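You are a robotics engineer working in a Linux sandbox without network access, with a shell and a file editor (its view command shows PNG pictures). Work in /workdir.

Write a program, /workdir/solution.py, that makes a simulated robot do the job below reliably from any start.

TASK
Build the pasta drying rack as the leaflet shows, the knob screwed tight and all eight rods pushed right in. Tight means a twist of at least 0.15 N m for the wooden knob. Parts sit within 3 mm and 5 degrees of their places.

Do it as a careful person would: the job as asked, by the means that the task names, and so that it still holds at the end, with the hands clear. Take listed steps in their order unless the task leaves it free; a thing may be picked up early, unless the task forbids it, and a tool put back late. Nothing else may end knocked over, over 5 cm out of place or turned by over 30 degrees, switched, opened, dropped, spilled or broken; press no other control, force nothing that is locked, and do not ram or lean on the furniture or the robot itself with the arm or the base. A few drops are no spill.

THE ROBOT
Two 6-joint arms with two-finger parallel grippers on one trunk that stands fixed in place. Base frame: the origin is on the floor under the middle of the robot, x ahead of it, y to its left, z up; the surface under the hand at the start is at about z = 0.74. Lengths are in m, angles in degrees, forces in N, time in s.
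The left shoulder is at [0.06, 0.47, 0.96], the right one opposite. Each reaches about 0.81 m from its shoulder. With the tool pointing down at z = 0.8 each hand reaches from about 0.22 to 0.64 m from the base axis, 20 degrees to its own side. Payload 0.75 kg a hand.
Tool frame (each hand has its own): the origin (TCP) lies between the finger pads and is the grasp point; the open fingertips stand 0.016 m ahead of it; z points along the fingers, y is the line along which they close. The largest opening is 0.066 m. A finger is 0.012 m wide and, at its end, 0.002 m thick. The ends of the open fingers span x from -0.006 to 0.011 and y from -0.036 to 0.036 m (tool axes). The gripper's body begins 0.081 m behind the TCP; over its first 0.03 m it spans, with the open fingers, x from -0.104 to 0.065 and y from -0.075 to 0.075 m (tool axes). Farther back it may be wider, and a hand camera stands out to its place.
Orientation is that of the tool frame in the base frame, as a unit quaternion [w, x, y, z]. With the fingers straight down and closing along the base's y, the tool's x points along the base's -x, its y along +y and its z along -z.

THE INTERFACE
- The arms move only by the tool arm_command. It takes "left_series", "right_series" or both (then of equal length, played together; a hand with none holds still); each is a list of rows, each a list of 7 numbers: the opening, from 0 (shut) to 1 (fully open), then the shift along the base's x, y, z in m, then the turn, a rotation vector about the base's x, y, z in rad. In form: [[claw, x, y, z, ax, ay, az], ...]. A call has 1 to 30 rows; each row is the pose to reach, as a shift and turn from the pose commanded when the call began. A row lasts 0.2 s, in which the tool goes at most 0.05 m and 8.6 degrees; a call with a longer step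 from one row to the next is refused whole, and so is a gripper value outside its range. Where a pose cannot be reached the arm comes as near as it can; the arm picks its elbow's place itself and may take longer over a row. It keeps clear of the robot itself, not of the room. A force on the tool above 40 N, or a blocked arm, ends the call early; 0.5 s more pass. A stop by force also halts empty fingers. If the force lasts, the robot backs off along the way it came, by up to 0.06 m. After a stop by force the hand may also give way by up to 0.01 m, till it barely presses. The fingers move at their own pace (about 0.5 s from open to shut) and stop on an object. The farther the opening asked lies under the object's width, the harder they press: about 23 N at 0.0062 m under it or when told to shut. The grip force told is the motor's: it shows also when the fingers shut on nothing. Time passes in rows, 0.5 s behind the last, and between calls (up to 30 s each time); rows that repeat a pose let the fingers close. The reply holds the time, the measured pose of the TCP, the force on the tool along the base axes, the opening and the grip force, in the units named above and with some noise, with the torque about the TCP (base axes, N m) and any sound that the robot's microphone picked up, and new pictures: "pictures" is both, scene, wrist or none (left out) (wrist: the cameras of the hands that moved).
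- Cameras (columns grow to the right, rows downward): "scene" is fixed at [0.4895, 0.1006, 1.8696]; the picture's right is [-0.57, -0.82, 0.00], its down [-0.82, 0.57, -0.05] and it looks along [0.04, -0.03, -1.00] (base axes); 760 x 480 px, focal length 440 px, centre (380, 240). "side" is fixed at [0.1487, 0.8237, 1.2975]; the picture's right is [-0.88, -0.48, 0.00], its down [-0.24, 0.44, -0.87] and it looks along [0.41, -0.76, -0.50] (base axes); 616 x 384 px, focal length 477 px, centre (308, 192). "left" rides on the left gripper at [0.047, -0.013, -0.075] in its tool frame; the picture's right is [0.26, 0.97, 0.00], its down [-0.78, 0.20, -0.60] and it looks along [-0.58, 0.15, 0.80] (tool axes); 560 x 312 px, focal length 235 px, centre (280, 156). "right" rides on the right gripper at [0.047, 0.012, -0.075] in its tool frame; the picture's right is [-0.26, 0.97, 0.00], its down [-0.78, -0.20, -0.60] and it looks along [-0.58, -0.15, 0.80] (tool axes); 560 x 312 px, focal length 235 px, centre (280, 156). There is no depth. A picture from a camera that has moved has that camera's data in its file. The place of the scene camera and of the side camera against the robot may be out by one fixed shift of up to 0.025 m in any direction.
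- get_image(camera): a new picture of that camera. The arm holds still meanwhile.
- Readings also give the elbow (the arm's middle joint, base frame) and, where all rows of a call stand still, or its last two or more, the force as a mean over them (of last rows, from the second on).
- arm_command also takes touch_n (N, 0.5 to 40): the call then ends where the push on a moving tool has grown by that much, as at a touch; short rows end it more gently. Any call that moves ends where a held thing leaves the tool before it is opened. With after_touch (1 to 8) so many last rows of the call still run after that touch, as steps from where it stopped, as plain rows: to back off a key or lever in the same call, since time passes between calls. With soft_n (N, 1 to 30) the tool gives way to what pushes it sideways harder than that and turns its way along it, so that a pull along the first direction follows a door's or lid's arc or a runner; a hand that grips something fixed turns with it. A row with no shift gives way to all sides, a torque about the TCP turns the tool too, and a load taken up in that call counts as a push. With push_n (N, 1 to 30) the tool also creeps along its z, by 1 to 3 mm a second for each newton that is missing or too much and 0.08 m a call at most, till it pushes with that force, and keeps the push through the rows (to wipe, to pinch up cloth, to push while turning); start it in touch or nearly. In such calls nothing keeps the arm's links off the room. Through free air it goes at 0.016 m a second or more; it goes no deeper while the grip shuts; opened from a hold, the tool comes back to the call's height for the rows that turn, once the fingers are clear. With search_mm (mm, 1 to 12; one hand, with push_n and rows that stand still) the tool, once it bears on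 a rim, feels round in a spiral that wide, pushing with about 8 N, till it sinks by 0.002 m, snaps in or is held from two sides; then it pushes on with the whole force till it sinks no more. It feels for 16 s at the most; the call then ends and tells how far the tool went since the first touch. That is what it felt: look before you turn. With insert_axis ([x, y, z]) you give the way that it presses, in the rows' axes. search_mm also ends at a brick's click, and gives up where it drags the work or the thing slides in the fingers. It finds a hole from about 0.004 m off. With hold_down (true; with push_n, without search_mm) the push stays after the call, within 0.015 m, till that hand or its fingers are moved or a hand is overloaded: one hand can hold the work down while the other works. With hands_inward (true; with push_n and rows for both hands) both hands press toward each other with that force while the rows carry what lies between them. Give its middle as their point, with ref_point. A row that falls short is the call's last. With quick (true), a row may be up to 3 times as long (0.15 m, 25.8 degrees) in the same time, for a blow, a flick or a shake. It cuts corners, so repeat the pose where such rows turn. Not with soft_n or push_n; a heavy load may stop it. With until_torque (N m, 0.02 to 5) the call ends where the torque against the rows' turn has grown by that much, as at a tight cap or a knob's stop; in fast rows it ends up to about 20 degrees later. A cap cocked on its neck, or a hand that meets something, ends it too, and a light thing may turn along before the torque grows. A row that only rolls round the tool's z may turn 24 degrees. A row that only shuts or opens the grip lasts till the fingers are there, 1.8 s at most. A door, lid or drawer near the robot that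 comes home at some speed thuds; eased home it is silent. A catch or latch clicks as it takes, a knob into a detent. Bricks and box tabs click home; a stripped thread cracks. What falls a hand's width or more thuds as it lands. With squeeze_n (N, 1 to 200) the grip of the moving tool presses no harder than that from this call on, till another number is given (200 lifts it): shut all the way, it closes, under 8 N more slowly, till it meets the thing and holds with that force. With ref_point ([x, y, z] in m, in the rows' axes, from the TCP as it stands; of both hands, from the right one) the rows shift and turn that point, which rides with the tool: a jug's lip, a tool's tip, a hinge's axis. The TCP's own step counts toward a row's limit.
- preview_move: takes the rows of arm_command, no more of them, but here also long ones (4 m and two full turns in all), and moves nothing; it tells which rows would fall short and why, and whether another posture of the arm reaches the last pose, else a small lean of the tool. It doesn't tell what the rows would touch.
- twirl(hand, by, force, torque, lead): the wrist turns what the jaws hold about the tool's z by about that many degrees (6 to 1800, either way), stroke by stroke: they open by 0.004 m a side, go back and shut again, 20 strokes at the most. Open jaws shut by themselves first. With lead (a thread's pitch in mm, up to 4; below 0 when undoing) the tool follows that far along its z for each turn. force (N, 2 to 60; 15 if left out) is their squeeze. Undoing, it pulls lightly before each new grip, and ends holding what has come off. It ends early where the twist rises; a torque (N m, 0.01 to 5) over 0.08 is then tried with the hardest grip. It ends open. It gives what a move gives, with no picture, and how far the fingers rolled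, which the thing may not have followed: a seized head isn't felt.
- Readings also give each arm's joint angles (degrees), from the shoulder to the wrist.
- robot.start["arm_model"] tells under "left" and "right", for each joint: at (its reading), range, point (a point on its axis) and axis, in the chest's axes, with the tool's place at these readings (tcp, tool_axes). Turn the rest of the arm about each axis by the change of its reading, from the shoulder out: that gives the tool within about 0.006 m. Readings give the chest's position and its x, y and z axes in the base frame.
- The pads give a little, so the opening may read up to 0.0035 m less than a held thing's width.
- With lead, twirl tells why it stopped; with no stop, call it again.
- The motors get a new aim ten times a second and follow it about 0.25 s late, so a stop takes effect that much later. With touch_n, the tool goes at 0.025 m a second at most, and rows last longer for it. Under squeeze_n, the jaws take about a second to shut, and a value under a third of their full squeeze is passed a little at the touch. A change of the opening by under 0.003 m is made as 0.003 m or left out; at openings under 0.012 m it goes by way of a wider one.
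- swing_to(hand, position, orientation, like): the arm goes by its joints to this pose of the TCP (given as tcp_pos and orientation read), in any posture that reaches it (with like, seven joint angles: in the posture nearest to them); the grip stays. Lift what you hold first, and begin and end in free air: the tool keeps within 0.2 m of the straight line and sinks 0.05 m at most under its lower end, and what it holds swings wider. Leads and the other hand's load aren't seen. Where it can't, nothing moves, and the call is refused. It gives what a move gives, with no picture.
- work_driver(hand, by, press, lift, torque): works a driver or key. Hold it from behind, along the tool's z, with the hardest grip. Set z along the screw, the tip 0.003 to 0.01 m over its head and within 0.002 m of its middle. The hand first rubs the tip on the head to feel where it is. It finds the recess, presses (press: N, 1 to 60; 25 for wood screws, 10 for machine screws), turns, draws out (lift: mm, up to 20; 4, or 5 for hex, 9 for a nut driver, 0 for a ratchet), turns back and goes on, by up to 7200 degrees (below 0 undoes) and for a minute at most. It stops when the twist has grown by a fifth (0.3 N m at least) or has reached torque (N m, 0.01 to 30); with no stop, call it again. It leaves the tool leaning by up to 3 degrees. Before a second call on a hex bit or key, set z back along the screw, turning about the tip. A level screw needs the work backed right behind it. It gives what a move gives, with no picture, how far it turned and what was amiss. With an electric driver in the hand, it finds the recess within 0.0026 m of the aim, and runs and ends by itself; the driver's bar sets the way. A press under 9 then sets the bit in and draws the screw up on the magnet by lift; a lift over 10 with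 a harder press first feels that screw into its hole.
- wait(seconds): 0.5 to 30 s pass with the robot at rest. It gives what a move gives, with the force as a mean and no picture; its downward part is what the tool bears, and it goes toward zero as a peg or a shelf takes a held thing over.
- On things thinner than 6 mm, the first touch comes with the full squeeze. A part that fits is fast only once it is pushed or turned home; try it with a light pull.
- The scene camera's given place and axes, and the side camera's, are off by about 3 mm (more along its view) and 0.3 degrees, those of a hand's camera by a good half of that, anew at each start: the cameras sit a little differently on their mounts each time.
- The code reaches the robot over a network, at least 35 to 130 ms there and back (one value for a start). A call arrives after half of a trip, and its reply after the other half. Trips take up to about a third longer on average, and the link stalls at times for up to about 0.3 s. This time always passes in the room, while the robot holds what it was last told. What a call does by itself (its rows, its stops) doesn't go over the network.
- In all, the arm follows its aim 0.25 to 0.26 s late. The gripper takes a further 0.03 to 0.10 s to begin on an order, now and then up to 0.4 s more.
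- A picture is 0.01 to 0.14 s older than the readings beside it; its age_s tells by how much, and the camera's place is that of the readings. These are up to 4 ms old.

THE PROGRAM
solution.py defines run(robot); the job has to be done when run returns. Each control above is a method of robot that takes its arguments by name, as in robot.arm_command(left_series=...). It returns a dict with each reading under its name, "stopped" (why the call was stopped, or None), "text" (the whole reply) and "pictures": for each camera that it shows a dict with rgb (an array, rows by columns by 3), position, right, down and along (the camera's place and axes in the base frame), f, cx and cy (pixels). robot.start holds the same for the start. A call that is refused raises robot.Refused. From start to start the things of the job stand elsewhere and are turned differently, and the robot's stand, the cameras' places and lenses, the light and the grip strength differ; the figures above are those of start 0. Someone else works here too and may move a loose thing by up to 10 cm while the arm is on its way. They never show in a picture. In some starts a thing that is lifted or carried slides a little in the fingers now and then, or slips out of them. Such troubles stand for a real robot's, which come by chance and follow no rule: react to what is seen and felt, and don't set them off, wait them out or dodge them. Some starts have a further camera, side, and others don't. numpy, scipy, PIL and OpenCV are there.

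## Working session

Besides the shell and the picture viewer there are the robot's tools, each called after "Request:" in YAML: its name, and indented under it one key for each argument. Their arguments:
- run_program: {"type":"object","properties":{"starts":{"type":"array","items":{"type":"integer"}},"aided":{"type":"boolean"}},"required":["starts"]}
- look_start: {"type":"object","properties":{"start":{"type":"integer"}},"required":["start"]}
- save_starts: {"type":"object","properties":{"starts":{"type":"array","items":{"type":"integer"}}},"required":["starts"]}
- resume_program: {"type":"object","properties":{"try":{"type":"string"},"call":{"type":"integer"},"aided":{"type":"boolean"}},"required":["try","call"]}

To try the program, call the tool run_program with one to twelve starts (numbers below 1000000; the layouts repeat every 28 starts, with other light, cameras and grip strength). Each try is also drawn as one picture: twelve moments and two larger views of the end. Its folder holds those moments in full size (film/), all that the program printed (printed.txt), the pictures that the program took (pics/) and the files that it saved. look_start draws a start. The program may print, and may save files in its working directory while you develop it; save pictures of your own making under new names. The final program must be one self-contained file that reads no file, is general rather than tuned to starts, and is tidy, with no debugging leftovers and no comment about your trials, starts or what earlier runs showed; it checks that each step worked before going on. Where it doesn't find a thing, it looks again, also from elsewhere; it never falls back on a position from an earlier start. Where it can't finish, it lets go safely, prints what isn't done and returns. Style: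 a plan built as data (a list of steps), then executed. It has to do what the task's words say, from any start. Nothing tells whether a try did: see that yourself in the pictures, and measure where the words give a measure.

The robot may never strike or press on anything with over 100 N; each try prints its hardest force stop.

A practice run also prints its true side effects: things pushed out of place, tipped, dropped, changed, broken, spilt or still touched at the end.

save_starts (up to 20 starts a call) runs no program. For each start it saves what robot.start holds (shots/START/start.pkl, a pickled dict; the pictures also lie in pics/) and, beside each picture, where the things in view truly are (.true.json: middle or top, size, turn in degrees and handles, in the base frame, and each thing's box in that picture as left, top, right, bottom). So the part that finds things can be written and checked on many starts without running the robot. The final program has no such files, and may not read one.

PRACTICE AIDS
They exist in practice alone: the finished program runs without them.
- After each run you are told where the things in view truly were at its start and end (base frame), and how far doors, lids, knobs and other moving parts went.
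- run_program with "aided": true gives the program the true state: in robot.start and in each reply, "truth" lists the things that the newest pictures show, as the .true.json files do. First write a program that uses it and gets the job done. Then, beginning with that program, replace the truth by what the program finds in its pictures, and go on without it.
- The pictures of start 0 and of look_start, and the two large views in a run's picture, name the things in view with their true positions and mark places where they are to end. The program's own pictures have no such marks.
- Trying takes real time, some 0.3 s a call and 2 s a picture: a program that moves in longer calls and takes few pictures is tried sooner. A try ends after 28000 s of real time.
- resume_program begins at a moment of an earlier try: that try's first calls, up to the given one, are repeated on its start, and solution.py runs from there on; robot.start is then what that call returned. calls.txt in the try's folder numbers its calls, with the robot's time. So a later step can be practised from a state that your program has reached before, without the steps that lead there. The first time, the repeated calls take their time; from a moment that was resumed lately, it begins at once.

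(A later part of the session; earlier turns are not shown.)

```bash
cd /workdir; cat dev/src/65_join.py
```

```text
# ---------------------------------------------------------------- taking things and putting them together

ALIGNED = 0.0008
SEATED = 0.0015
SHORTFALLS = {"rod": 0.002, "knob": 0.004}


class Hands:
    """Picking, putting down and joining, each under the cameras' eyes."""

    def __init__(self, world):
        self.world, self.planner = world, Planner(world)

    def holds(self, arm, thing):
        return abs(arm.opening - WIDTHS[thing.kind] + 0.001) < 0.004

    def take(self, arm, thing, grasp):
        """Closes the fingers on the thing."""
        world = self.world
        arm.set_opening(open_for(thing))
        if not world.space(arm, [thing]).rate(pick_tools(thing, grasp), 0):
            world.park(world.other(arm))
        beside = [rod for rod in world.all("rod") if thing.kind == "rod" and rod is not thing and not rod.missing
                  and rod.carrier is thing.carrier and norm(rod.pose.p - thing.pose.p) < 0.15]
        for back in (STAND_OFF, 0.028, 0):
            rated = world.space(arm, [thing]).rate(pick_tools(thing, grasp), -0.003)
            if not rated:
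                raise Trouble(f"the fingers have no room at the {thing.name}")
            if back == STAND_OFF:
                world.travel(arm, rated[1][0])
            else:
                arm.settle(before(thing, thing.pose @ grasp, back), 0.003 if back else 0.0013, tries=2 if back else 3)
            if not world.see([world.look(arm.name)], [thing], beside, (1.5, 4) if back else (0.7,)) and back == STAND_OFF:
                thing.missing = thing.carrier is None
                raise Trouble(f"the {thing.name} is not where it was")
        if abs(arm.pose.local((thing.pose @ grasp).p)[1]) > 0.0018:
            arm.settle(thing.pose @ grasp, 0.0013, tries=2)
        arm.set_opening(0)
        note("closed", thing.name, round(arm.opening * 1e3, 1), arm.read("gripper_force"), arm.pose.local((thing.pose @ grasp).p) * 1e3, truth_of(world, thing.name))
        if not self.holds(arm, thing):
            arm.set_opening(open_for(thing))
            raise Trouble(f"the fingers did not close on the {thing.name}")
        thing.hand_over(arm)
        thing.place = squared(thing.kind, thing.place)

    def pick(self, arm, thing, grasp):
        self.take(arm, thing, grasp)
        arm.glide(arm.target.shifted(0.05 * UP), 0.006)
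        self.world.see([self.world.look(arm.name)], [thing])

    def let_go(self, arm, thing, carrier=None, seat=None):
        arm.set_opening(open_for(thing))
        thing.hand_over(carrier, seat)
        arm.glide(backed(arm.target, 0.042), 0.008)

    def put_down(self, arm, thing, near, shunned=(), suits=lambda place: True):
        """Sets the held thing on a free place of the table."""
        world, grasp, table = self.world, thing.place.inv(), Thing("foot", Pose())
        space = world.space(arm, [thing], open_for(thing), other_at=[])
        for place in self.planner.free_places(thing, near, shunned)[:150]:
            seats = [Pose(place.p, rz(angle * DEG) @ place.R) for angle in range(0, 360, 45) if thing.kind not in ("post", "rod") or angle == 0]
            joint = Joint(table, [seat @ flip for seat in seats for flip in symmetries(thing.kind)], place.p, -UP, 0.01)
            seated = self.planner.seat(space, joint, grasp, 6, 0.0005)
            if seated and suits(seated[1]):
                world.travel(arm, seated[2][0])
                arm.glide(joint.tool(seated[1], grasp, 0.002), 0.005)
                arm.press(arm.target, -3 * UP)
                self.let_go(arm, thing)
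                thing.place, thing.tumbled = seated[1], thing.kind in ("post", "rod")
                return
        raise Trouble(f"there is no place to put the {thing.name} down")

    def drag(self, thing, points, arm, first):
        """Slides a thing through the points, with the shut fingertips in its hole."""
        world, (_, down, pull) = self.world, HOOKING[thing.kind]
        world.park(world.other(arm))
        arm.set_opening(FULL_OPENING)
        world.travel(arm, first)
        if not world.see([world.look(arm.name)], [thing], wides=(2, 5)) or level_distance(thing.pose.p, points[0]) > 0.015:
            thing.missing = True
            raise Trouble(f"the {thing.name} is not where it was")
        arm.set_opening(0)
        tool = hook_tool(arm, thing, thing.pose.p) or hook_tool(arm, thing, points[0])
        arm.settle(tool.shifted(0.018 * UP), 0.001, -UP)
        arm.press(tool)
        try:
            arm.press(tool, -down * UP)
            for last, point in zip(points, points[1:]):
                arm.press(hook_tool(arm, thing, point), pull * unit(point - last) - down * UP, 0.005)
                note("dragged", point, (arm.pose.p - arm.target.p) * 1e3, truth_of(world, thing.name))
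        finally:
            thing.place = Pose(arm.pose((0, 0, 0.019)) * (1, 1, 0) + thing.pose.p[2] * UP, thing.pose.R)
            arm.press(arm.pose)
            arm.glide(before(thing, arm.pose, 0.07))
            arm.set_opening(FULL_OPENING)
        thing.missing = not world.see([world.look(arm.name)], [thing], wides=(5, 15))
        if thing.missing:
            raise Trouble(f"the {thing.name} did not come along")

    def draw_near(self, thing):
        """Slides a hub that is too far off to be gripped to where it can be."""
        world, planner, pose = self.world, self.planner, thing.pose
        others = stacked([box for other in world.things.values() if other is not thing for box in placed(other.pose, other.shape.bulk)])
        room = min(0.018, gaps_between(stacked(placed(pose, thing.shape.bulk)), others).min() - 0.003)
        for length, angle, arm in itertools.product((0.06, 0.09, 0.13), (0, 20, -20, 40, -40, 60, -60), world.arms.values()):
            way = rz(angle * DEG) @ unit((arm.chain.shoulder - pose.p) * (1, 1, 0))
            points = np.linspace(pose.p, pose.p + length * way, 4)
            swept = stacked([box for point in points[1:] for box in placed(Pose(point, pose.R), thing.shape.bulk)])
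            how = gaps_between(swept, others).min() > room and planner.drag(thing, points)
            if how and planner.grasp_at(thing, Pose(points[-1], pose.R), None, [arm], 3.0):
                return self.drag(thing, points, *how)
        raise Trouble(f"the {thing.name} is out of reach")

    def shift(self, thing, near, shunned=(), suits=lambda place: True):
        """Moves a loose thing to another place on the table."""
        choice = self.planner.grasp(thing, None, self.world.arms.values())
        if choice:
            self.pick(choice[1], thing, choice[2])
            self.put_down(choice[1], thing, near, shunned, suits)
        elif thing.kind in HOOKING:
            self.draw_near(thing)
        else:
            raise Trouble(f"the {thing.name} is out of reach")

    def watch(self, arm, thing, joint, wides=(1.0, 4.0)):
        """Updates the thing and its joint from both hands' cameras; gives the views if both were seen."""
        world = self.world
        for _ in range(2):
            views = [world.look(each.name) for each in (arm, world.other(arm))]
            if world.see(views, [thing, joint.witnesses[0]], joint.witnesses[1:], wides):
                return views
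        return []

    def post_watcher(self, arm, joint, shown, other_at):
        """Sends the other hand to where it sees the joint and the (shape, pose, spot) while the arm takes these postures."""
        world, watcher, witness = self.world, self.world.other(arm), joint.witnesses[0]
        watcher.set_opening(FULL_OPENING)
        q = self.planner.vantage(watcher, joint, [shown, (witness.shape, witness.pose, joint.opening)], other_at + [arm.aim])
        if q is None:
            world.park(watcher)
        else:
            world.travel(watcher, q)

    def present(self, arm, thing, joint):
        """Brings the held thing near its joint, and the other hand to watch; gives its seat."""
        world, grasp = self.world, thing.place.inv()
        seated = self.planner.seat(world.space(arm, [thing], open_for(thing), other_at=[]), joint, grasp, least=-0.003)
        if not seated:
            self.put_down(arm, thing, thing.pose.p)
            raise Trouble(f"the {thing.name} has to be held in another way")
        _, seat, chain = seated
        near = joint.tool(seat, grasp, joint.depth + 0.004)
        self.post_watcher(arm, joint, (thing.shape, near @ thing.place, joint.opening), [arm.solve(near), *chain])
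        world.travel(arm, chain[0])
        return seat

    def align(self, arm, thing, joint, seat, lift):
        """Brings the held thing's tip to just before the mouth; gives the joint as it will lie under the push."""
        for look in range(4):
            if not self.watch(arm, thing, joint, (1, 4, 9)):
                raise Trouble(f"the {thing.name} and its place are not both to be seen")
            course = joint.course(lift)
            short, aside, slant = course.misfit(thing, seat)
            note("misfit", round((short - course.depth) * 1e3, 1), round(aside * 1e3, 1), round(slant / DEG, 1))
            if short < course.depth + 0.008 and aside < ALIGNED * (1 + look / 4) and slant < 1.2 * DEG:
                break
            gap = 0.004 if aside < 0.009 and slant < 6 * DEG else 0.02
            arm.settle(course.tool(seat, thing.place.inv(), course.depth + gap), ALIGNED, course.inward, thing.place(joint.tip(seat)), 3)
        return course

    def lower(self, arm, thing, joint, seat):
        """Lowers the thing a little way in, feeling round if it bears on the rim; tells whether it went in."""
        reach = min(joint.depth, 0.008)
        aim = joint.tool(seat, thing.place.inv(), joint.depth - reach)
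        arm.press(aim, pace=0.002)
        for step in range(1, 7):
            short, aside, slant = joint.misfit(thing, seat)
            note("enter", step, True, round((short - joint.depth) * 1e3, 1), round(aside * 1e3, 1), round(slant / DEG, 1), truth_of(self.world, thing.name))
            if short < joint.depth - reach / 2 and aside < 0.004:
                return True
            if aside > 0.003:
                break
            side = 0.001 * (step > 1) * rz(step * 2.4)[:, 0]
            arm.press(aim.swung(joint.opening, (2, -2, 0)[step % 3] * DEG * UP).shifted(side), -3 * UP, 0.002)
        return False

    def press_down(self, arm, thing, joint, seat):
        """Pushes the entered thing down to the end of its way."""
        home = joint.tool(seat, thing.place.inv())
        arm.press(home)
        for force, twist in ((5, 0), (9, 1.5), (13, -1.5)):
            arm.press(home.swung(joint.opening, twist * DEG * UP), -force * UP)
            note("pushed", force, np.array(joint.misfit(thing, seat)) * (1e3, 1e3, 1 / DEG), truth_of(self.world, thing.name))
            if joint.misfit(thing, seat)[0] < SEATED or thing.kind == "knob":
                break
        arm.press(arm.pose)

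    def feed(self, arm, rod, joint, seat, course):
        """Pushes the rod's tip past the mouth, never so far that the foot tips much; tells whether it went in."""
        rod.entered, short, aside = True, joint.depth - 0.005, np.zeros(3)
        for step in range(3):
            arm.press(course.tool(seat, rod.place.inv(), short).shifted(aside), pace=0.002)
            if not self.watch(arm, rod, joint, (2.0, 4.0)):
                break
            miss = rod.pose(joint.tip(seat)) - joint.opening
            note("enter", step, True, round(-miss @ joint.inward * 1e3, 1), round(norm(np.cross(miss, joint.inward)) * 1e3, 1), round(miss[2] * 1e3, 1), round(joint.beyond(course) * 1e3, 1), truth_of(self.world, rod.name), truth_of(self.world, "post"))
            if norm(np.cross(miss, joint.inward)) > 0.003:
                break
            if miss @ joint.inward > 0.0035:
                return True
            aside = aside - miss + joint.inward * (miss @ joint.inward)
            short -= np.clip(0.004 - joint.beyond(course), 0, 0.004)
        return False

    def push_in(self, arm, rod, joint, seat, course, upright):
        """Pushes the entered rod to the bottom of its hole, then lets the post come back to the hub's upright pose."""
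        rod.entered, beyond, across = True, 0.002, np.cross(UP, course.inward)
        for pitch in (0, 1.5, -1.5, 0):
            arm.press(course.tool(seat, rod.place.inv(), -beyond).swung(course.carrier.pose(joint.mouth), pitch * DEG * across), pace=0.002)
            self.watch(arm, rod, joint, (2.0, 4.0))
            note("pushed", np.array(joint.misfit(rod, seat)) * (1e3, 1e3, 1 / DEG), round(joint.beyond(course) * 1e3, 1), truth_of(self.world, rod.name), truth_of(self.world, "post"))
            if joint.misfit(rod, seat)[0] < 0.0008 and joint.beyond(course) > -0.001:
                break
            beyond += np.clip(0.002 - joint.beyond(course), 0, 0.004)
        hub = upright.towards(course.carrier.pose, 0.45)
        arm.press((hub @ seat @ rod.place.inv()).swung(hub(joint.mouth), -DEG * across), pace=0.0015)

    def push_home(self, arm, thing, joint, seat, course, upright):
        if joint.level:
            self.push_in(arm, thing, joint, seat, course, upright)
        else:
            self.press_down(arm, thing, joint, seat)

    def release(self, arm, thing, joint, seat):
        self.let_go(arm, thing, joint.carrier, seat)
        thing.place = seat

    def insert(self, arm, thing, joint):
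        seat = self.present(arm, thing, joint)
        for lift in (0.0005, 0.0015, -0.0005, 0.0005):
            course, upright = self.align(arm, thing, joint, seat, lift), joint.carrier.pose
            inside = False
            with contextlib.suppress(Trouble):
                inside = self.feed(arm, thing, joint, seat, course) if joint.level else self.lower(arm, thing, joint, seat)
                if inside:
                    self.push_home(arm, thing, joint, seat, course, upright)
            if inside or not self.holds(arm, thing):
                return self.release(arm, thing, joint, seat)
            arm.press(arm.target.shifted((course.misfit(thing, seat)[0] - course.depth - 0.018) * course.inward))
            thing.entered = False
        raise Trouble(f"the {thing.name} does not go in")

    def measure(self, thing, joint, arm, allowed):
        """Tells whether a joined thing is there and whether it is home; looks again from elsewhere when in doubt."""
        world, views, clear = self.world, [], False
        for watcher in [None] + sorted(world.arms.values(), key=lambda each: norm(each.chain.shoulder - thing.pose.p)):
            if watcher:
                arm = world.other(watcher)
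                world.park(arm)
                spot = thing.pose.p - joint.inward * ROD_LENGTH / 2 if joint.level else joint.opening
                self.post_watcher(arm, joint, (thing.shape, thing.pose, spot), [arm.aim])
            new = [world.look(each.name) for each in ([watcher] if watcher else [arm, world.other(arm)])]
            if world.see(new + views, [thing, joint.witnesses[0]], joint.witnesses[1:], (2.0, 6.0)):
                views = new + views
                clear = not joint.level or world.gauge(new, thing) or world.gauge(views, thing)
                note("shortfall", thing.name, np.array(joint.misfit(thing, thing.seat)) * (1e3, 1e3, 1 / DEG), clear, truth_of(self.world, thing.name), truth_of(self.world, joint.carrier.name))
                if clear and (watcher or joint.misfit(thing, thing.seat)[0] < allowed):
                    break
        return bool(views), clear, joint.misfit(thing, thing.seat)[0] < allowed

    def reseat(self, thing, joint):
        """Takes hold of a joined thing again and pushes it home."""
        seat, arms, joint = thing.seat, self.world.arms.values(), copy.copy(joint)
        joint.seats = [seat]
        choice = self.planner.grasp(thing, joint, arms, 8.0) or self.planner.grasp(thing, None, arms)
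        if not choice:
            raise Trouble(f"the {thing.name} cannot be reached to push it home")
        _, arm, grasp = choice
        chain = self.world.space(arm, [thing], open_for(thing), other_at=[]).rate(pick_tools(thing, grasp))[1]
        self.post_watcher(arm, joint, (thing.shape, thing.pose, joint.opening), chain[::-1])
        self.take(arm, thing, grasp)
        try:
            self.push_home(arm, thing, joint, seat, joint.course(), joint.carrier.pose)
        finally:
            self.release(arm, thing, joint, seat)
        return arm

    def confirm(self, thing, joint, arm):
        """Makes sure that the joined thing is there and home; tells whether it had to be pushed again."""
        for pushes in range(3):
            there, clear, home = self.measure(thing, joint, arm, SHORTFALLS.get(thing.kind, SEATED) + 0.0004 * pushes)
            if not there:
                thing.hand_over(None)
                thing.missing = True
                raise Trouble(f"the {thing.name} is not in its place")
            if home and (clear or pushes):
                return pushes > 0
            arm = self.reseat(thing, joint)
        raise Trouble(f"the {thing.name} does not go right home")

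    def fetch(self, things, joint, arms):
        """Picks up one of the things in a grasp that suits the joint, after moving it to a better place if need be."""
        planner = self.planner
        for _ in range(3):
            for thing, tried in itertools.product(things, (arms, self.world.arms.values())):
                choice = planner.grasp(thing, joint, tried, 12.0)
                if choice:
                    note("fetch", thing.name, round(float(choice[0]), 1), choice[1].name, choice[2].p * 1e3, round(180 - (thing.pose @ choice[2]).lean / DEG))
                    self.pick(choice[1], thing, choice[2])
                    return thing
            thing = things[planner.random.integers(min(len(things), 2))]
            note("shift", thing.name)
            self.shift(thing, joint.carrier.pose.p * (1, 0.5, 0) + (0.12, 0, TABLE),
                       suits=lambda place: planner.grasp_at(thing, place, joint, arms, 12.0))
        raise Trouble(f"the {thing.name} cannot be held in a way that suits its place")

    def join(self, things, joint, arms):
        """Puts one of the things into the joint, or goes on with one that is held or there; tells whether it was touched."""
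        thing = next((thing for thing in things if thing.carrier is not None), None) or self.fetch(things, joint, arms)
        arm = thing.arm
        if arm:
            checkpoint(self.world, thing.name + " picked")
            self.insert(arm, thing, joint)
        return self.confirm(thing, joint, arm or self.world.nearest_arm(thing.pose.p)) or bool(arm)
```

```bash
cd /workdir; cat dev/src/00_base.py dev/src/10_arm.py
```

```text
import contextlib
import copy
import functools
import itertools

import cv2
import numpy as np
from scipy.spatial.transform import Rotation

DEG = np.pi / 180
EX, EY, UP = np.eye(3)
HANDS = ("left", "right")


class Trouble(Exception):
    """A step did not work."""


# ---------------------------------------------------------------- geometry

def rx(a):
    c, s = np.cos(a), np.sin(a)
    return np.array([[1, 0, 0], [0, c, -s], [0, s, c]])


def ry(a):
    c, s = np.cos(a), np.sin(a)
    return np.array([[c, 0, s], [0, 1, 0], [-s, 0, c]])


def rz(a):
    c, s = np.cos(a), np.sin(a)
    return np.array([[c, -s, 0], [s, c, 0], [0, 0, 1]])


def norm(v):
    return float(np.linalg.norm(v))


def unit(v):
    v = np.asarray(v, float)
    return v / np.maximum(np.linalg.norm(v, axis=-1, keepdims=True), 1e-12)


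def turn(vector):
    return cv2.Rodrigues(np.asarray(vector, float))[0]


def rotvec(rot):
    return Rotation.from_matrix(rot).as_rotvec()


def wrap(angle, period=2 * np.pi):
    return (angle + period / 2) % period - period / 2


def heading(v):
    return float(np.arctan2(v[1], v[0]))


def level_distance(a, b):
    return norm((a - b)[:2])


def skew(v):
    return np.array([[0, -v[2], v[1]], [v[2], 0, -v[0]], [-v[1], v[0], 0]])


class Pose:
    """A place p and axes R."""

    def __init__(self, p=(0, 0, 0), R=None):
        self.p = np.array(p, float)
        self.R = np.eye(3) if R is None else np.array(R, float)

    def __matmul__(self, other):
        return Pose(self.p + self.R @ other.p, self.R @ other.R)

    def __call__(self, points):
        return np.asarray(points, float) @ self.R.T + self.p

    def local(self, points):
        return (np.asarray(points, float) - self.p) @ self.R

    def inv(self):
        return Pose(-self.p @ self.R, self.R.T)

    def shifted(self, shift):
        return Pose(self.p + shift, self.R)

    def swung(self, pivot, vector):
        """Turned about the pivot by the rotation vector."""
        return Pose(pivot + turn(vector) @ (self.p - pivot), turn(vector) @ self.R)

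    def nudged(self, step):
        """Shifted and turned along its own axes."""
        return self @ Pose(step[:3], turn(step[3:]))

    def step_to(self, other):
        return np.r_[self.local(other.p), rotvec(self.R.T @ other.R)]

    def towards(self, other, share):
        return self.nudged(self.step_to(other) * share)

    @property
    def yaw(self):
        return heading(self.R[:, 0])

    @property
    def lean(self):
        return float(np.arccos(np.clip(self.R[2, 2], -1, 1)))


def tool_axes(azimuth, tilt, roll=0.0):
    """Fingers tilted from straight down towards the azimuth; roll 0 has the camera below."""
    return rz(azimuth) @ ry(np.pi - tilt) @ rz(roll)


# ---------------------------------------------------------------- the arms

MOVING_JOINTS = [0, 1, 3, 4, 5, 6]
FULL_OPENING = 0.066
STIFFNESS = np.array([160, 265, 300, 70, 130, 20])


class Chain:
    """Kinematics of one arm, from the robot's own arm model."""

    def __init__(self, start, hand):
        model = start["arm_model"][hand]
        points = np.array(model["point"]) + np.round(start["chest position"], 3)
        self.shoulder = points[1]
        self.sense = model["axis"][0][2]
        upper = points[3] - points[1]
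        self.upper = norm(upper)
        self.fore = norm(points[5] - points[3])
        self.hand = norm(np.array(model["tcp"]) - model["point"][5])
        self.crook = np.arcsin(upper[:2] @ rz(self.sense * model["at"][0] * DEG)[:2, 0] / self.upper)
        self.crook -= model["at"][1] * DEG
        self.low, self.high = np.array(model["range"])[MOVING_JOINTS].T * DEG

    def frames(self, q):
        """The tool's pose, a point on each joint's axis, and the axes."""
        waist = rz(self.sense * q[0])
        elbow = self.shoulder + waist @ ry(q[1] + self.crook)[:, 2] * self.upper
        fore = waist @ ry(q[1] + q[2])
        wrist = elbow + fore[:, 2] * self.fore
        rolled = fore @ rz(self.sense * q[3])
        R = rolled @ ry(q[4]) @ rz(self.sense * q[5])
        points = np.array([self.shoulder, self.shoulder, elbow, wrist, wrist, wrist])
        axes = np.array([self.sense * UP, waist[:, 1], waist[:, 1], self.sense * fore[:, 2],
                         rolled[:, 1], self.sense * R[:, 2]])
        return Pose(wrist + R[:, 2] * self.hand, R), points, axes

    def pose(self, q):
        return self.frames(q)[0]

    def jacobian(self, q, point):
        _, points, axes = self.frames(q)
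        return np.hstack([np.cross(axes, point - points), axes]).T

    def posture(self, pose):
        """The joint angles that reach the pose with the elbow up and the wrist bent forward; or None."""
        wrist = pose.p - pose.R[:, 2] * self.hand - self.shoulder
        reach = norm(wrist)
        if not 0.1 < reach < self.upper + self.fore - 0.002:
            return None
        azimuth = heading(wrist)
        slope = np.arccos(wrist[2] / reach)
        upper = slope - np.arccos((self.upper ** 2 + reach ** 2 - self.fore ** 2) / (2 * self.upper * reach))
        fore = slope + np.arccos((self.fore ** 2 + reach ** 2 - self.upper ** 2) / (2 * self.fore * reach))
        M = (rz(azimuth) @ ry(fore)).T @ pose.R
        q = np.array([self.sense * azimuth, upper - self.crook, fore - upper + self.crook,
                      self.sense * np.arctan2(M[1, 2], M[0, 2]), np.arccos(np.clip(M[2, 2], -1, 1)),
                      self.sense * np.arctan2(M[2, 1], -M[2, 0])])
        return q if np.all(q > self.low) and np.all(q < self.high) else None

    def slack(self, q):
        """How far each joint sags under the arm's weight, and half the width of its friction band."""
        pose, points, axes = self.frames(q)
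        centres = np.array([0.3 * points[1] + 0.7 * points[2], (points[2] + points[3]) / 2,
                            points[3] + 0.09 * pose.R[:, 2]])
        weights = np.outer([7.8, 6.9, 8.8], -UP)
        shoulder = np.cross(centres - points[1], weights).sum(0) @ axes[1]
        elbow = np.cross(centres[1:] - points[2], weights[1:]).sum(0) @ axes[2]
        sag = np.array([0, 0.19 * shoulder, 0.09 * elbow, 0, 0.05, 0])
        band = np.array([0.17, 0.6 + 0.08 * abs(shoulder), 0.45, 0.42, 0.25, 0.35])
        return sag * DEG, band * DEG


class Arm:
    """One arm, moved in true coordinates: its joints' zero errors, sag and friction are allowed for."""

    def __init__(self, link, hand):
        self.link, self.name = link, hand
        self.chain = Chain(link.reading, hand)
        self.zero = np.zeros(6)
        self.shift = np.zeros(3)
        self.trim = {1: np.zeros(6), -1: np.zeros(6)}
        self.command = self.read_pose()
        self.grip = 1.0
        self.force = np.zeros(3)
        self.aim = self.q

    def read(self, what):
        return np.array(self.link.reading[f"{self.name}_{what}"], float)

    def read_q(self):
        q = self.read("joint angles")[MOVING_JOINTS] * DEG
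        place = self.read("tcp_pos")
        J = self.chain.jacobian(q, place)[:3]
        return q + J.T @ np.linalg.solve(J @ J.T + 0.01 * np.eye(3), place - self.chain.pose(q).p)

    def read_pose(self):
        return self.chain.pose(self.read_q())

    @property
    def q(self):
        return self.read_q() + self.zero

    @property
    def pose(self):
        return self.tool(self.q)

    @property
    def target(self):
        return self.tool(self.aim)

    @property
    def opening(self):
        return float(self.read("opening"))

    def tool(self, q):
        return self.chain.pose(q).shifted(self.shift)

    def correct(self, errors):
        """Takes in newly found errors of the joints' zeros and of the arm's place."""
        self.zero, self.aim, self.shift = self.zero + errors[:6], self.aim + errors[:6], self.shift + errors[6:]

    def rest(self):
        """Takes where the arm is as where it should be."""
        self.force, self.aim = np.zeros(3), self.q
        pose, like = self.chain.pose(self.lead(self.aim, np.zeros(6))), np.insert(self.read_q() / DEG, 2, 0.0)
        x, y, z, w = Rotation.from_matrix(pose.R).as_quat().tolist()
        try:
            self.link.call("swing_to", hand=self.name, position=pose.p.tolist(), orientation=[w, x, y, z], like=like.tolist())
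            self.command = pose
        except Trouble:
            self.command = self.read_pose()

    def posture(self, pose):
        return self.chain.posture(pose.shifted(-self.shift))

    def solve(self, pose):
        q = self.posture(pose)
        if q is None:
            raise Trouble(f"the {self.name} hand cannot reach there")
        return q

    def lead(self, q, way):
        """The joint command that brings the joints to q when they come in the given directions."""
        sag, band = self.chain.slack(q)
        trim = np.where(way > 0, self.trim[1], np.where(way < 0, self.trim[-1], (self.trim[1] + self.trim[-1]) / 2))
        strain = self.force @ self.chain.jacobian(q, self.chain.pose(q).p)[:3] / STIFFNESS if self.force.any() else 0
        return q - self.zero - sag + way * band + trim + strain

    def send(self, commands, **options):
        """Plays joint commands as rows, in as many calls as they need; tells whether a torque ended them."""
        rows, last = [], self.command
        for pose in map(self.chain.pose, commands):
            step = last.step_to(pose)
            rolling = norm(step[:3]) < 1e-6 and norm(step[3:5]) < 1e-6
            count = int(max(norm(step[:3]) / 0.048, norm(step[3:]) / ((23 if rolling else 8.3) * DEG))) + 1
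            rows += [last.towards(pose, (i + 1) / count) for i in range(count)]
            last = pose
        while rows:
            part, rows = rows[:30], rows[30:]
            series = [[self.grip, *(pose.p - self.command.p), *rotvec(pose.R @ self.command.R.T)] for pose in part]
            stop = self.link.call("arm_command", **{self.name + "_series": np.array(series).tolist()}, **options)["stopped"]
            self.command = part[-1]
            if stop:
                self.rest()
                if "torque" in stop and options:
                    return True
                raise Trouble(f"the {self.name} arm was {stop}")
        return False

    def follow(self, path, free=True):
        """Goes through the true joint angles of the path and comes to rest inside the friction band."""
        commands, way, last = [], np.zeros(6), self.q if free else self.aim
        turned = last
        for q in path:
            ahead = np.where(np.abs(q - last) > 0.03 * DEG, np.sign(q - last), way)
            turned, way, last = np.where(ahead == way, turned, last), ahead, q
            commands.append(self.lead(q, way))
        self.aim = path[-1]
        self.send(commands + commands[-1:] * 2 + [self.lead(self.aim, np.zeros(6))])
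        servo_log(self, path, way, turned, free)
        miss = np.clip(self.aim - self.q, -0.5 * DEG, 0.5 * DEG) * free * (np.abs(self.aim - turned) > 0.7 * DEG)
        for side in (1, -1):
            self.trim[side] = np.clip(self.trim[side] + 0.4 * miss * (way == side), -0.7 * DEG, 0.7 * DEG)

    def line(self, pose, pace):
        """Joint angles along the straight way to the pose."""
        begin = self.target
        step = begin.step_to(pose)
        count = int(max(norm(step[:3]) / pace, norm(step[3:]) / (pace * 5))) + 1
        path = [self.solve(begin.towards(pose, (i + 1) / count)) for i in range(count)]
        if np.abs(np.diff([self.aim] + path, axis=0)).max() > 45 * DEG:
            raise Trouble(f"the {self.name} arm cannot go straight there")
        return path

    def glide(self, pose, pace=0.01):
        self.force = np.zeros(3)
        self.follow(self.line(pose, pace))

    def press(self, pose, force=(0, 0, 0), pace=0.003):
        """Glides while in touch with something, leaning on it with the force."""
        self.force = np.array(force, float)
        self.follow(self.line(pose, pace), free=False)

    def settle(self, pose, within, way=None, point=(0, 0, 0), tries=4):
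        """Comes to the pose along the way, with a new run-up while the tool's point ends too far to the side."""
        run_up = -0.015 * pose.R[:, 2] if way is None else 0.008 * UP - 0.015 * way
        way = pose.R[:, 2] if way is None else way
        for attempt in range(tries):
            if attempt or norm(self.target.p - pose.p) < 0.008:
                self.glide(pose.shifted(run_up))
            self.glide(pose, 0.005)
            miss = self.pose(point) - pose(point)
            if norm(np.cross(miss, way)) < within and abs(miss @ way) < 2.5 * within:
                break
        note("settle", attempt, miss * 1e3)

    def roll(self, angle, pace, **options):
        """Turns the last joint alone to the angle; tells whether a torque ended the turn."""
        way = np.r_[np.zeros(5), np.sign(angle - self.aim[5])]
        angles = np.linspace(self.aim[5], angle, int(abs(angle - self.aim[5]) / pace) + 2)[1:]
        path = [np.r_[self.aim[:5], each] for each in angles]
        self.aim = path[-1]
        return self.send([self.lead(q, way) for q in path], **options)

    def set_opening(self, width):
        self.grip = float(np.clip(width / FULL_OPENING, 0, 1))
        if self.link.call("arm_command", **{self.name + "_series": [[self.grip, 0, 0, 0, 0, 0, 0]] * 2})["stopped"]:
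            self.rest()


class Link:
    """The robot, with its newest readings."""

    def __init__(self, robot):
        self.robot = robot
        self.reading = dict(robot.start)

    def call(self, control, **arguments):
        try:
            reply = getattr(self.robot, control)(**arguments)
        except self.robot.Refused as refusal:
            raise Trouble(f"{control} was refused: {refusal}") from None
        self.reading.update(reply)
        return reply
```

```bash
cd /workdir; cat dev/src/20_shapes.py dev/src/30_fit.py
```

```text
# ---------------------------------------------------------------- what the parts look like

BEVEL = 0.0002


def placed(pose, boxes):
    return [(pose @ at, half) for at, half in boxes]


class Shape:
    """The edges of a thing and boxes round its bulk, in its own axes."""

    def __init__(self):
        self.edges, self.sharp = np.zeros((0, 4, 3)), np.zeros(0, bool)
        self.solids, self.bulk = [], []

    def line(self, a, b, face, other_face, sharp=True):
        """An edge between two faces; one that is not sharp shows only where it is the outline."""
        self.edges = np.append(self.edges, [[a, b, face, other_face]], 0)
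        self.sharp = np.append(self.sharp, sharp)
        return self

    def fill(self, at, half, core=1.0):
        """A box round some of the bulk; its core hides what lies behind it."""
        self.bulk.append((at, np.array(half)))
        self.solids.append((at, np.array(half) * core))
        return self

    def box(self, hx, hy, low, high, at=Pose()):
        self.fill(at @ Pose((0, 0, (low + high) / 2)), (hx, hy, (high - low) / 2))
        hx, hy = hx - BEVEL, hy - BEVEL
        corners = [(hx, hy), (-hx, hy), (-hx, -hy), (hx, -hy)]
        sides = np.array([EY, -EX, -EY, EX]) @ at.R.T
        up = at.R[:, 2]
        for i, (a, b) in enumerate(zip(corners, corners[1:] + corners[:1])):
            self.line(at((*a, high)), at((*b, high)), sides[i], up)
            self.line(at((*a, low)), at((*a, high)), sides[i], sides[i - 1])
            self.line(at((*a, low)), at((*b, low)), sides[i], -up)
        return self

    def rim(self, at, radius, corners):
        """The mouth of a hole, seen from the side that the z of 'at' points to."""
        angles = (np.arange(corners + 1) + 0.5) * 2 * np.pi / corners
        points = at(np.c_[np.cos(angles), np.sin(angles), 0 * angles] * radius / np.cos(np.pi / corners))
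            self.line(a, b, at.R[:, 2], at.R[:, 2])
        return self

    def lathe(self, profile, facets=24):
        """A turned piece, from its radii and heights going up."""
        points = np.array([(0, 0, profile[0][1])] + [(r, 0, z) for r, z in profile] + [(0, 0, profile[-1][1])])
        normals = unit(np.cross(EY, np.diff(points, axis=0)))
        for angle, i in itertools.product(np.arange(facets) * 2 * np.pi / facets, range(1, len(profile) + 1)):
            here, before, between, after = (rz(angle + step * np.pi / facets) for step in (0, -1, 1, 2))
            self.line(here @ points[i], after @ points[i], between @ normals[i - 1], between @ normals[i],
                      sharp=normals[i - 1] @ normals[i] < 0.7)
            if i < len(profile):
                self.line(here @ points[i], here @ points[i + 1], before @ normals[i], between @ normals[i], sharp=False)
        for ((r, low), (s, high)), angle in itertools.product(zip(profile, profile[1:]), np.arange(3) * np.pi / 3):
            half = np.array([0.87 * min(r, s), 0.5 * min(r, s), (high - low) / 2 + 0.0003])
            self.solids.append((Pose((0, 0, (low + high) / 2), rz(angle)), half))
        radius, low, high = points[:, 0].max(), profile[0][1], profile[-1][1]
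        self.bulk.append((Pose((0, 0, (low + high) / 2)), np.array([radius, radius, (high - low) / 2])))
        return self

    def add(self, shape, at):
        self.edges = np.append(self.edges, np.concatenate([at(shape.edges[:, :2]), shape.edges[:, 2:] @ at.R.T], 1), 0)
        self.sharp = np.append(self.sharp, shape.sharp)
        self.solids += placed(at, shape.solids)
        self.bulk += placed(at, shape.bulk)
        return self

    def outline(self, eye, gap):
        """Points on the edges that face the eye, 'gap' radians apart, their directions, and the points per edge."""
        sight = unit(eye - self.edges[:, 0])
        one, other = (sight * self.edges[:, 2]).sum(1), (sight * self.edges[:, 3]).sum(1)
        a, b = self.edges[np.where(self.sharp, np.maximum(one, other) > 0.04, one * other < 0), :2].transpose(1, 0, 2)
        sight = eye - (a + b) / 2
        counts = np.minimum(np.linalg.norm(np.cross(b - a, sight), axis=1) / (sight ** 2).sum(1) / gap, 60)
        ends = np.cumsum(counts)
        marks = np.arange(0.5, counts.sum())
        edge = np.searchsorted(ends, marks)
        share = (ends[edge] - marks) / counts[edge]
        return b[edge] + (a - b)[edge] * share[:, None], unit(b - a)[edge], np.maximum(counts[edge], 4)


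FOOT_HALF, FOOT_HEIGHT, SOCKET_HALF = 0.075, 0.024, 0.0094
POST_HALF, TENON_HALF, TENON_LENGTH, NECK_HALF = 0.012, 0.009, 0.019, 0.007
POST_SHOULDER, NECK_TOP, STUD_TOP, STUD_RADIUS = 0.165, 0.236, 0.251, 0.0024
HOLDER_HALF, HOLDER_HEIGHT = 0.04, 0.03
HUB_HALF, HUB_HEIGHT, BORE_HALF, ROD_HOLE = 0.03, 0.026, 0.0078, 0.0063
SPACER_HALF, SPACER_HEIGHT = 0.014, 0.022
KNOB_PROFILE = [(0.0102, 0), (0.0102, 0.007), (0.0146, 0.012), (0.0159, 0.017), (0.016, 0.0243), (0.0119, 0.031)]
ROD_RADIUS, ROD_LENGTH, ROD_DEPTH, ROD_REST_HEIGHT, ROD_PITCH = 0.006, 0.17, 0.017, 0.02, 0.04
ROD_END = [(ROD_RADIUS, ROD_LENGTH / 2 - 0.003), (ROD_RADIUS - 0.0015, ROD_LENGTH / 2)]


def bored(half, height, bore_turn=0.0):
    shape = Shape().box(half, half, 0, height)
    shape.rim(Pose((0, 0, height), rz(bore_turn)), BORE_HALF, 4)
    return shape.rim(Pose((0, 0, 0), rz(bore_turn) @ rx(np.pi)), BORE_HALF, 4)


def rod_hole(i):
    """The mouth of a hub's i-th hole, with z pointing out of it."""
    return Pose(R=rz(i * np.pi / 2)) @ Pose((HUB_HALF, 0, HUB_HEIGHT / 2), ry(np.pi / 2))


def hub_shape(bore_turn):
    shape = bored(HUB_HALF, HUB_HEIGHT, bore_turn)
    for i in range(4):
        shape.rim(rod_hole(i), ROD_HOLE, 16)
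    return shape


def finger_shape(opening):
    """The finger edges that the hand's own camera sees against the room."""
    shape = Shape()
    lines = np.array([[(5.8, 1.9, 23.2), (12.7, 14.7, -9.2)], [(3.7, 1.65, 20.85), (-1.7, 1.55, 20.55)],
                      [(-3.4, 1.4, 22.2), (-16.1, 4.7, -14.9)]]) / 1000
    for side, (a, b) in itertools.product((1, -1), lines + opening / 2 * EY):
        shape.line(a * (1, side, 1), b * (1, side, 1), -UP, -UP)
    return shape


FINGER_HULLS = [
    np.array([(7, 0.5, 23), (-5.5, 0.5, 23), (7, 3, 23), (-5.5, 3, 23), (20, 27, -40), (20, 5, -40),
              (-24, 6, -40), (-24, 27, -40), (-34, 6, -70), (-34, 27, -70)]) / 1000,
    np.array([(x, y, z) for x, z in ((20, -36), (24.5, -44), (24.5, -51), (21, -58), (15, -70), (0, -70))
              for y in (6, 28)]) / 1000]

SHAPES = {
    "foot": Shape().box(FOOT_HALF, FOOT_HALF, 0, FOOT_HEIGHT).rim(Pose((0, 0, FOOT_HEIGHT)), SOCKET_HALF, 4),
    "holder": Shape().box(HOLDER_HALF, HOLDER_HALF, 0, HOLDER_HEIGHT),
    "post": Shape().box(TENON_HALF, TENON_HALF, -TENON_LENGTH, 0).box(POST_HALF, POST_HALF, 0, POST_SHOULDER)
                   .box(NECK_HALF, NECK_HALF, POST_SHOULDER, NECK_TOP)
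                   .lathe([(STUD_RADIUS, NECK_TOP + 0.002), (STUD_RADIUS, STUD_TOP)], 12),
    "pale hub": hub_shape(0),
    "dark hub": hub_shape(np.pi / 4),
    "spacer": bored(SPACER_HALF, SPACER_HEIGHT),
    "knob": Shape().lathe(KNOB_PROFILE),
    "rod": Shape().lathe([(r, -z) for r, z in ROD_END[::-1]] + ROD_END),
    "leaflet": Shape().box(0.002, 0.21, 0, 0.32, Pose(R=ry(35 * DEG)))
                      .fill(Pose(R=ry(35 * DEG)) @ Pose((0.025, 0, 0.16)), (0.035, 0.218, 0.17), 0.05),
    "rest": Shape().fill(Pose((0, 0, 0.002)), (0.065, 0.08, 0.002))
                   .fill(Pose((0.06, 0, 0.009)), (0.006, 0.08, 0.009), 0.5)
                   .fill(Pose((-0.06, 0, 0.009)), (0.006, 0.08, 0.009), 0.5),
}
IN_HOLDER = Pose((0, 0, HOLDER_HEIGHT))
ON_REST = [Pose((0, (i - 1.5) * ROD_PITCH, ROD_REST_HEIGHT), ry(np.pi / 2)) for i in range(4)]
SHAPES["post in holder"] = Shape().add(SHAPES["holder"], Pose()).add(SHAPES["post"], IN_HOLDER)
SHAPES["rods on rest"] = functools.reduce(lambda shape, at: shape.add(SHAPES["rod"], at), ON_REST, Shape())


# ---------------------------------------------------------------- fitting shapes to pictures

class Unknown:
    """Numbers to be found, each with the spread that is expected of it."""

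    def __init__(self, spread):
        self.spread = np.maximum(np.array(spread, float), 1e-7)
        self.value = np.zeros(len(self.spread))
        self.expected = np.zeros(len(self.spread))
        self.doubt = np.diag(self.spread ** 2)


def spread(across, along, tip, spin):
    """Spread of a pose: shifts across and along its z in mm, turns across and about its z in degrees."""
    return np.r_[np.array([across, across, along]) / 1000, np.array([tip, tip, spin]) * DEG]


def carried(offset):
    """Turns a small step of a pose into the step of what is fixed to it at this offset."""
    return np.block([[offset.R.T, -offset.R.T @ skew(offset.p)], [np.zeros((3, 3)), offset.R.T]])


class Guess:
    """A pose that depends on unknowns, and on the pose of a parent if it has one."""

    def __init__(self, base, own=None, parent=None, terms=()):
        self.base, self.parent = base, parent
        self.own = None if own is None else Unknown(own)
        self.terms = list(terms) + ([] if own is None else [(self.own, np.eye(6))])

    def relative(self):
        return self.base.nudged(sum((M @ unknown.value for unknown, M in self.terms), np.zeros(6)))

    def pose(self):
        return self.relative() if self.parent is None else self.parent.pose() @ self.relative()

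    def dependence(self):
        if self.parent is None:
            return self.terms
        return self.terms + [(unknown, carried(self.relative()) @ M) for unknown, M in self.parent.dependence()]


def hidden(eye, points, solids):
    """Which points lie behind or in one of the boxes."""
    blocked = np.zeros(len(points), bool)
    for at, half in solids:
        start, way = at.local(eye), (points - eye) @ at.R
        way = np.where(np.abs(way) < 1e-9, 1e-9, way)
        near, far = (0.0003 - half - start) / way, (half - 0.0003 - start) / way
        enter, leave = np.minimum(near, far).max(1), np.maximum(near, far).min(1)
        blocked |= (enter < leave) & (enter < 1) & (enter > 0)
    return blocked


class View:
    """One picture and the pose of its camera."""

    def __init__(self, picture, camera):
        self.image = cv2.GaussianBlur(picture["rgb"].astype(np.float32), (0, 0), 0.7)
        self.f = picture["f"]
        self.centre = np.array([picture["cx"], picture["cy"]]) - 0.5
        self.camera = camera
        self.clear = np.zeros(self.image.shape[:2], np.uint8)
        self.clear[3:-3, 3:-3] = 1
        self.solids, self.hands, self.maps = [], {}, {}
        dx, dy = (cv2.Sobel(self.image, cv2.CV_32F, *order, scale=0.125) for order in ((1, 0), (0, 1)))
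        self.tensor = [cv2.GaussianBlur((a * b).sum(2), (0, 0), 0.8) for a, b in ((dx, dx), (dx, dy), (dy, dy))]
        self.grain = max(2.0, 1.3 * float(np.sqrt(np.median(self.tensor[0] + self.tensor[2]))))

    def project(self, points, camera=None):
        seen = (camera or self.camera).local(points)
        return seen[..., :2] / np.maximum(seen[..., 2:], 1e-3) * self.f + self.centre

    def rays(self, pixels):
        pixels = np.atleast_2d(pixels)
        return np.c_[(pixels - self.centre) / self.f, np.ones(len(pixels))] @ self.camera.R.T

    def shows(self, pixels):
        rows, columns = self.clear.shape
        return self.clear[np.clip(pixels[..., 1] + 0.5, 0, rows - 1).astype(int),
                          np.clip(pixels[..., 0] + 0.5, 0, columns - 1).astype(int)] > 0

    def mask_fingers(self, tool, opening):
        covered = np.zeros_like(self.clear)
        for hull, side in itertools.product(FINGER_HULLS, (1, -1)):
            pixels = self.project(tool((hull + opening / 2 * EY) * (1, side, 1)))
            cv2.fillConvexPoly(covered, cv2.convexHull(np.round(pixels).astype(np.int32)), 1)
        self.clear &= 1 - cv2.dilate(covered, np.ones((5, 5), np.uint8))

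    def edge_map(self, reach):
        """For eight directions, how near each pixel is to an edge across that direction."""
        if reach not in self.maps:
            xx, xy, yy = self.tensor
            layers = []
            for angle in np.arange(8) * np.pi / 8:
                lead = np.maximum(np.cos(2 * angle) * (xx - yy) + np.sin(2 * angle) * 2 * xy - 0.6 * (xx + yy), 0) * 2.5
                layer = (lead / (lead + (2 * self.grain) ** 2) * self.clear).astype(np.float32)
                if reach > 1:
                    layer = cv2.dilate(cv2.blur(layer, (3, 3)), np.ones((reach | 1, reach | 1), np.uint8))
                    layer = cv2.GaussianBlur(layer, (0, 0), reach / 2.5)
                layer = np.where(self.clear > 0, layer, 0.6 * layer + 0.15)
                layers.append(layer.astype(np.float16))
            self.maps[reach] = np.array(layers)
        return self.maps[reach]

    def find_edges(self, pixels, normals, reach):
        """How far along each normal the likeliest edge lies, and how clear it is."""
        steps = np.arange(-reach - 1, reach + 1.01, 0.5)
        along = normals[:, ::-1] * (1, -1)
        profile = 0
        for offset in (-1.5, 0, 1.5):
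            grid = ((pixels + offset * along)[:, None] + normals[:, None] * steps[:, None]).astype(np.float32)
            profile = profile + cv2.remap(self.image, grid[..., 0], grid[..., 1], cv2.INTER_LINEAR,
                                          borderMode=cv2.BORDER_REPLICATE) / 3
        slope = np.linalg.norm(profile[:, 2:] - profile[:, :-2], axis=2)
        before, here, after = slope[:, :-2], slope[:, 1:-1], slope[:, 2:]
        clarity = here ** 2 / (here ** 2 + (1.5 * self.grain) ** 2) * ((here >= before) & (here > after))
        k = (clarity * here ** 0.25 * np.exp(-0.5 * (steps[2:-2] / (0.6 * reach)) ** 2)).argmax(1)
        pick = np.arange(len(k)), k
        bend = np.minimum(before[pick] - 2 * here[pick] + after[pick], -1e-6)
        distance = steps[2:-2][k] + np.clip(0.25 * (before[pick] - after[pick]) / bend, -0.5, 0.5)
        return distance, clarity[pick] * self.shows(pixels + normals * distance[:, None])


class Fit:
    """Finds the unknowns for which the shapes' edges lie on the pictures' edges.

    Each sighting is (view, guess of its camera, [(name, shape, guess of its pose), ...]).
    """

    def __init__(self, sightings):
        self.sightings = sightings
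        self.slots, size = {}, 0
        for _, camera, bodies in sightings:
            for guess in [camera] + [body[2] for body in bodies]:
                for unknown, _ in guess.dependence():
                    if unknown not in self.slots:
                        self.slots[unknown] = slice(size, size + len(unknown.spread))
                        size += len(unknown.spread)
        self.spread = np.concatenate([unknown.spread for unknown in self.slots])
        self.random = np.random.default_rng(0)
        self.match, self.seen, self.score = {}, {}, 0.0

    def get(self):
        return np.concatenate([unknown.value - unknown.expected for unknown in self.slots]) / self.spread

    def put(self, x):
        for unknown, slot in self.slots.items():
            unknown.value = unknown.expected + x[slot] * unknown.spread

    def samples(self, view, camera, bodies, gap):
        """Visible edge points: pixels, normals, their change with the unknowns, body names, points per edge."""
        eye = camera.pose()
        poses = [guess.pose() for _, _, guess in bodies]
        solids = view.solids + [(pose @ at, half) for pose, body in zip(poses, bodies) for at, half in body[1].solids]
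        found = []
        for (name, shape, guess), pose in zip(bodies, poses):
            local, ways, counts = shape.outline(pose.local(eye.p), gap / view.f)
            points = pose(local)
            keep = (eye.local(points)[:, 2] > 0.015) & view.shows(view.project(points, eye))
            keep[keep] = ~hidden(eye.p, points[keep], solids)
            local, ways, counts, seen = local[keep], ways[keep], counts[keep], eye.local(points[keep])
            lens = np.zeros((len(seen), 2, 3))
            lens[:, 0, 0] = lens[:, 1, 1] = 1
            lens[:, :, 2] = -seen[:, :2] / seen[:, 2:]
            lens *= view.f / seen[:, 2, None, None]
            moved = lens @ (eye.R.T @ pose.R)
            by_body = np.concatenate([moved, np.cross(local[:, None], moved)], 2)
            by_camera = -np.concatenate([lens, np.cross(seen[:, None], lens)], 2)
            J = np.zeros((len(seen), 2, len(self.spread)))
            for change, source in ((by_body, guess), (by_camera, camera)):
                for unknown, M in source.dependence():
                    J[..., self.slots[unknown]] += change @ (M * unknown.spread)
            normals = unit(np.einsum("nij,nj->ni", moved, ways))[:, ::-1] * (1, -1)
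            found.append((view.project(points[keep], eye), normals, J, np.full(len(seen), name), counts))
        return [np.concatenate(column) for column in zip(*found)]

    def refine(self, reaches=(4, 3, 2, 2)):
        x = self.get()
        for reach in reaches:
            rows = []
            for view, camera, bodies in self.sightings:
                pixels, normals, J, names, counts = self.samples(view, camera, bodies, 3)
                if len(pixels):
                    rows.append((*view.find_edges(pixels, normals, reach), np.einsum("ni,nij->nj", normals, J), names, counts))
            if not rows:
                self.match, self.seen, self.score = {}, {}, -np.inf
                return self
            distance, clarity, J, names, counts = (np.concatenate(column) for column in zip(*rows))
            step, width = np.zeros(len(x)), reach / 3.5
            for _ in range(6):
                weight = clarity ** 2 / (1 + ((distance - J @ step) / width) ** 2) ** 2 / (0.4 * width ** 2 + 0.02 * counts)
                H = J.T @ (J * weight[:, None]) + np.eye(len(x))
                step = np.linalg.solve(H, J.T @ (weight * distance) - x)
            x = x + step
            self.put(x)
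        agree = clarity * np.exp(-0.5 * ((distance - J @ step) / 0.7) ** 2)
        self.match = {name: float(agree[names == name].mean()) for name in set(names)}
        self.seen = {name: float(agree[names == name].sum()) for name in set(names)}
        self.score = float((agree - 0.25).sum() - x @ x / 2)
        doubt = np.linalg.inv(H) * np.outer(self.spread, self.spread)
        for unknown, slot in self.slots.items():
            unknown.doubt = doubt[slot, slot]
        return self

    def candidates(self, count):
        """A few different values of the unknowns that suit the pictures, by a narrowing random search."""
        x0 = self.get()
        parts = [(view, *self.samples(view, camera, bodies, 5)[:3]) for view, camera, bodies in self.sightings]
        parts = [part for part in parts if len(part[1])]
        if not parts:
            return []
        J = np.concatenate([np.einsum("ni,nij->nj", part[2], part[3]) for part in parts])
        gains, axes = np.linalg.eigh(J.T @ J / len(J))
        gains = np.sqrt(np.maximum(gains, 1e-9))
        swarm = self.random.normal(size=(2500, len(x0))) * self.random.uniform(0.3, 1.3, (2500, 1))
        for reach in [r for r in (16, 8, 4) if r < gains[-1]] + [4, 2, 2, 1]:
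            score = -(swarm ** 2).sum(1) / 2
            for view, pixels, normals, slope in parts:
                layers = view.edge_map(reach)
                moved = pixels + 0.5 + ((swarm - x0) @ slope.reshape(-1, len(x0)).T).reshape(len(swarm), -1, 2)
                layer = np.round(np.arctan2(normals[:, 1], normals[:, 0]) / (np.pi / 8)).astype(int) % 8
                score += layers[layer, np.clip(moved[..., 1], 0, layers.shape[1] - 1).astype(int),
                                np.clip(moved[..., 0], 0, layers.shape[2] - 1).astype(int)].sum(1, dtype=np.float32)
            swarm, best = swarm[np.argsort(-score)[:400]], []
            while len(swarm) and len(best) < 24:
                best.append(swarm[0])
                swarm = swarm[np.linalg.norm((swarm - swarm[0]) @ axes * gains, axis=1) > 0.6 * reach + 0.6]
            best = np.array(best)
            jitter = self.random.normal(size=(1200, len(x0))) * np.minimum(0.5, 0.4 * reach / gains) @ axes.T
            swarm = np.vstack([best, best[(len(best) * self.random.random(1200) ** 2).astype(int)] + jitter])
        return list(best[:count])

    def search(self, count=4):
        results = []
        for x in [self.get()] + self.candidates(count):
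            self.put(x)
            results.append((self.refine((4, 2.5, 2)).score, self.get()))
        self.put(max(results, key=lambda result: result[0])[1])
        return self.refine((2, 2))
```

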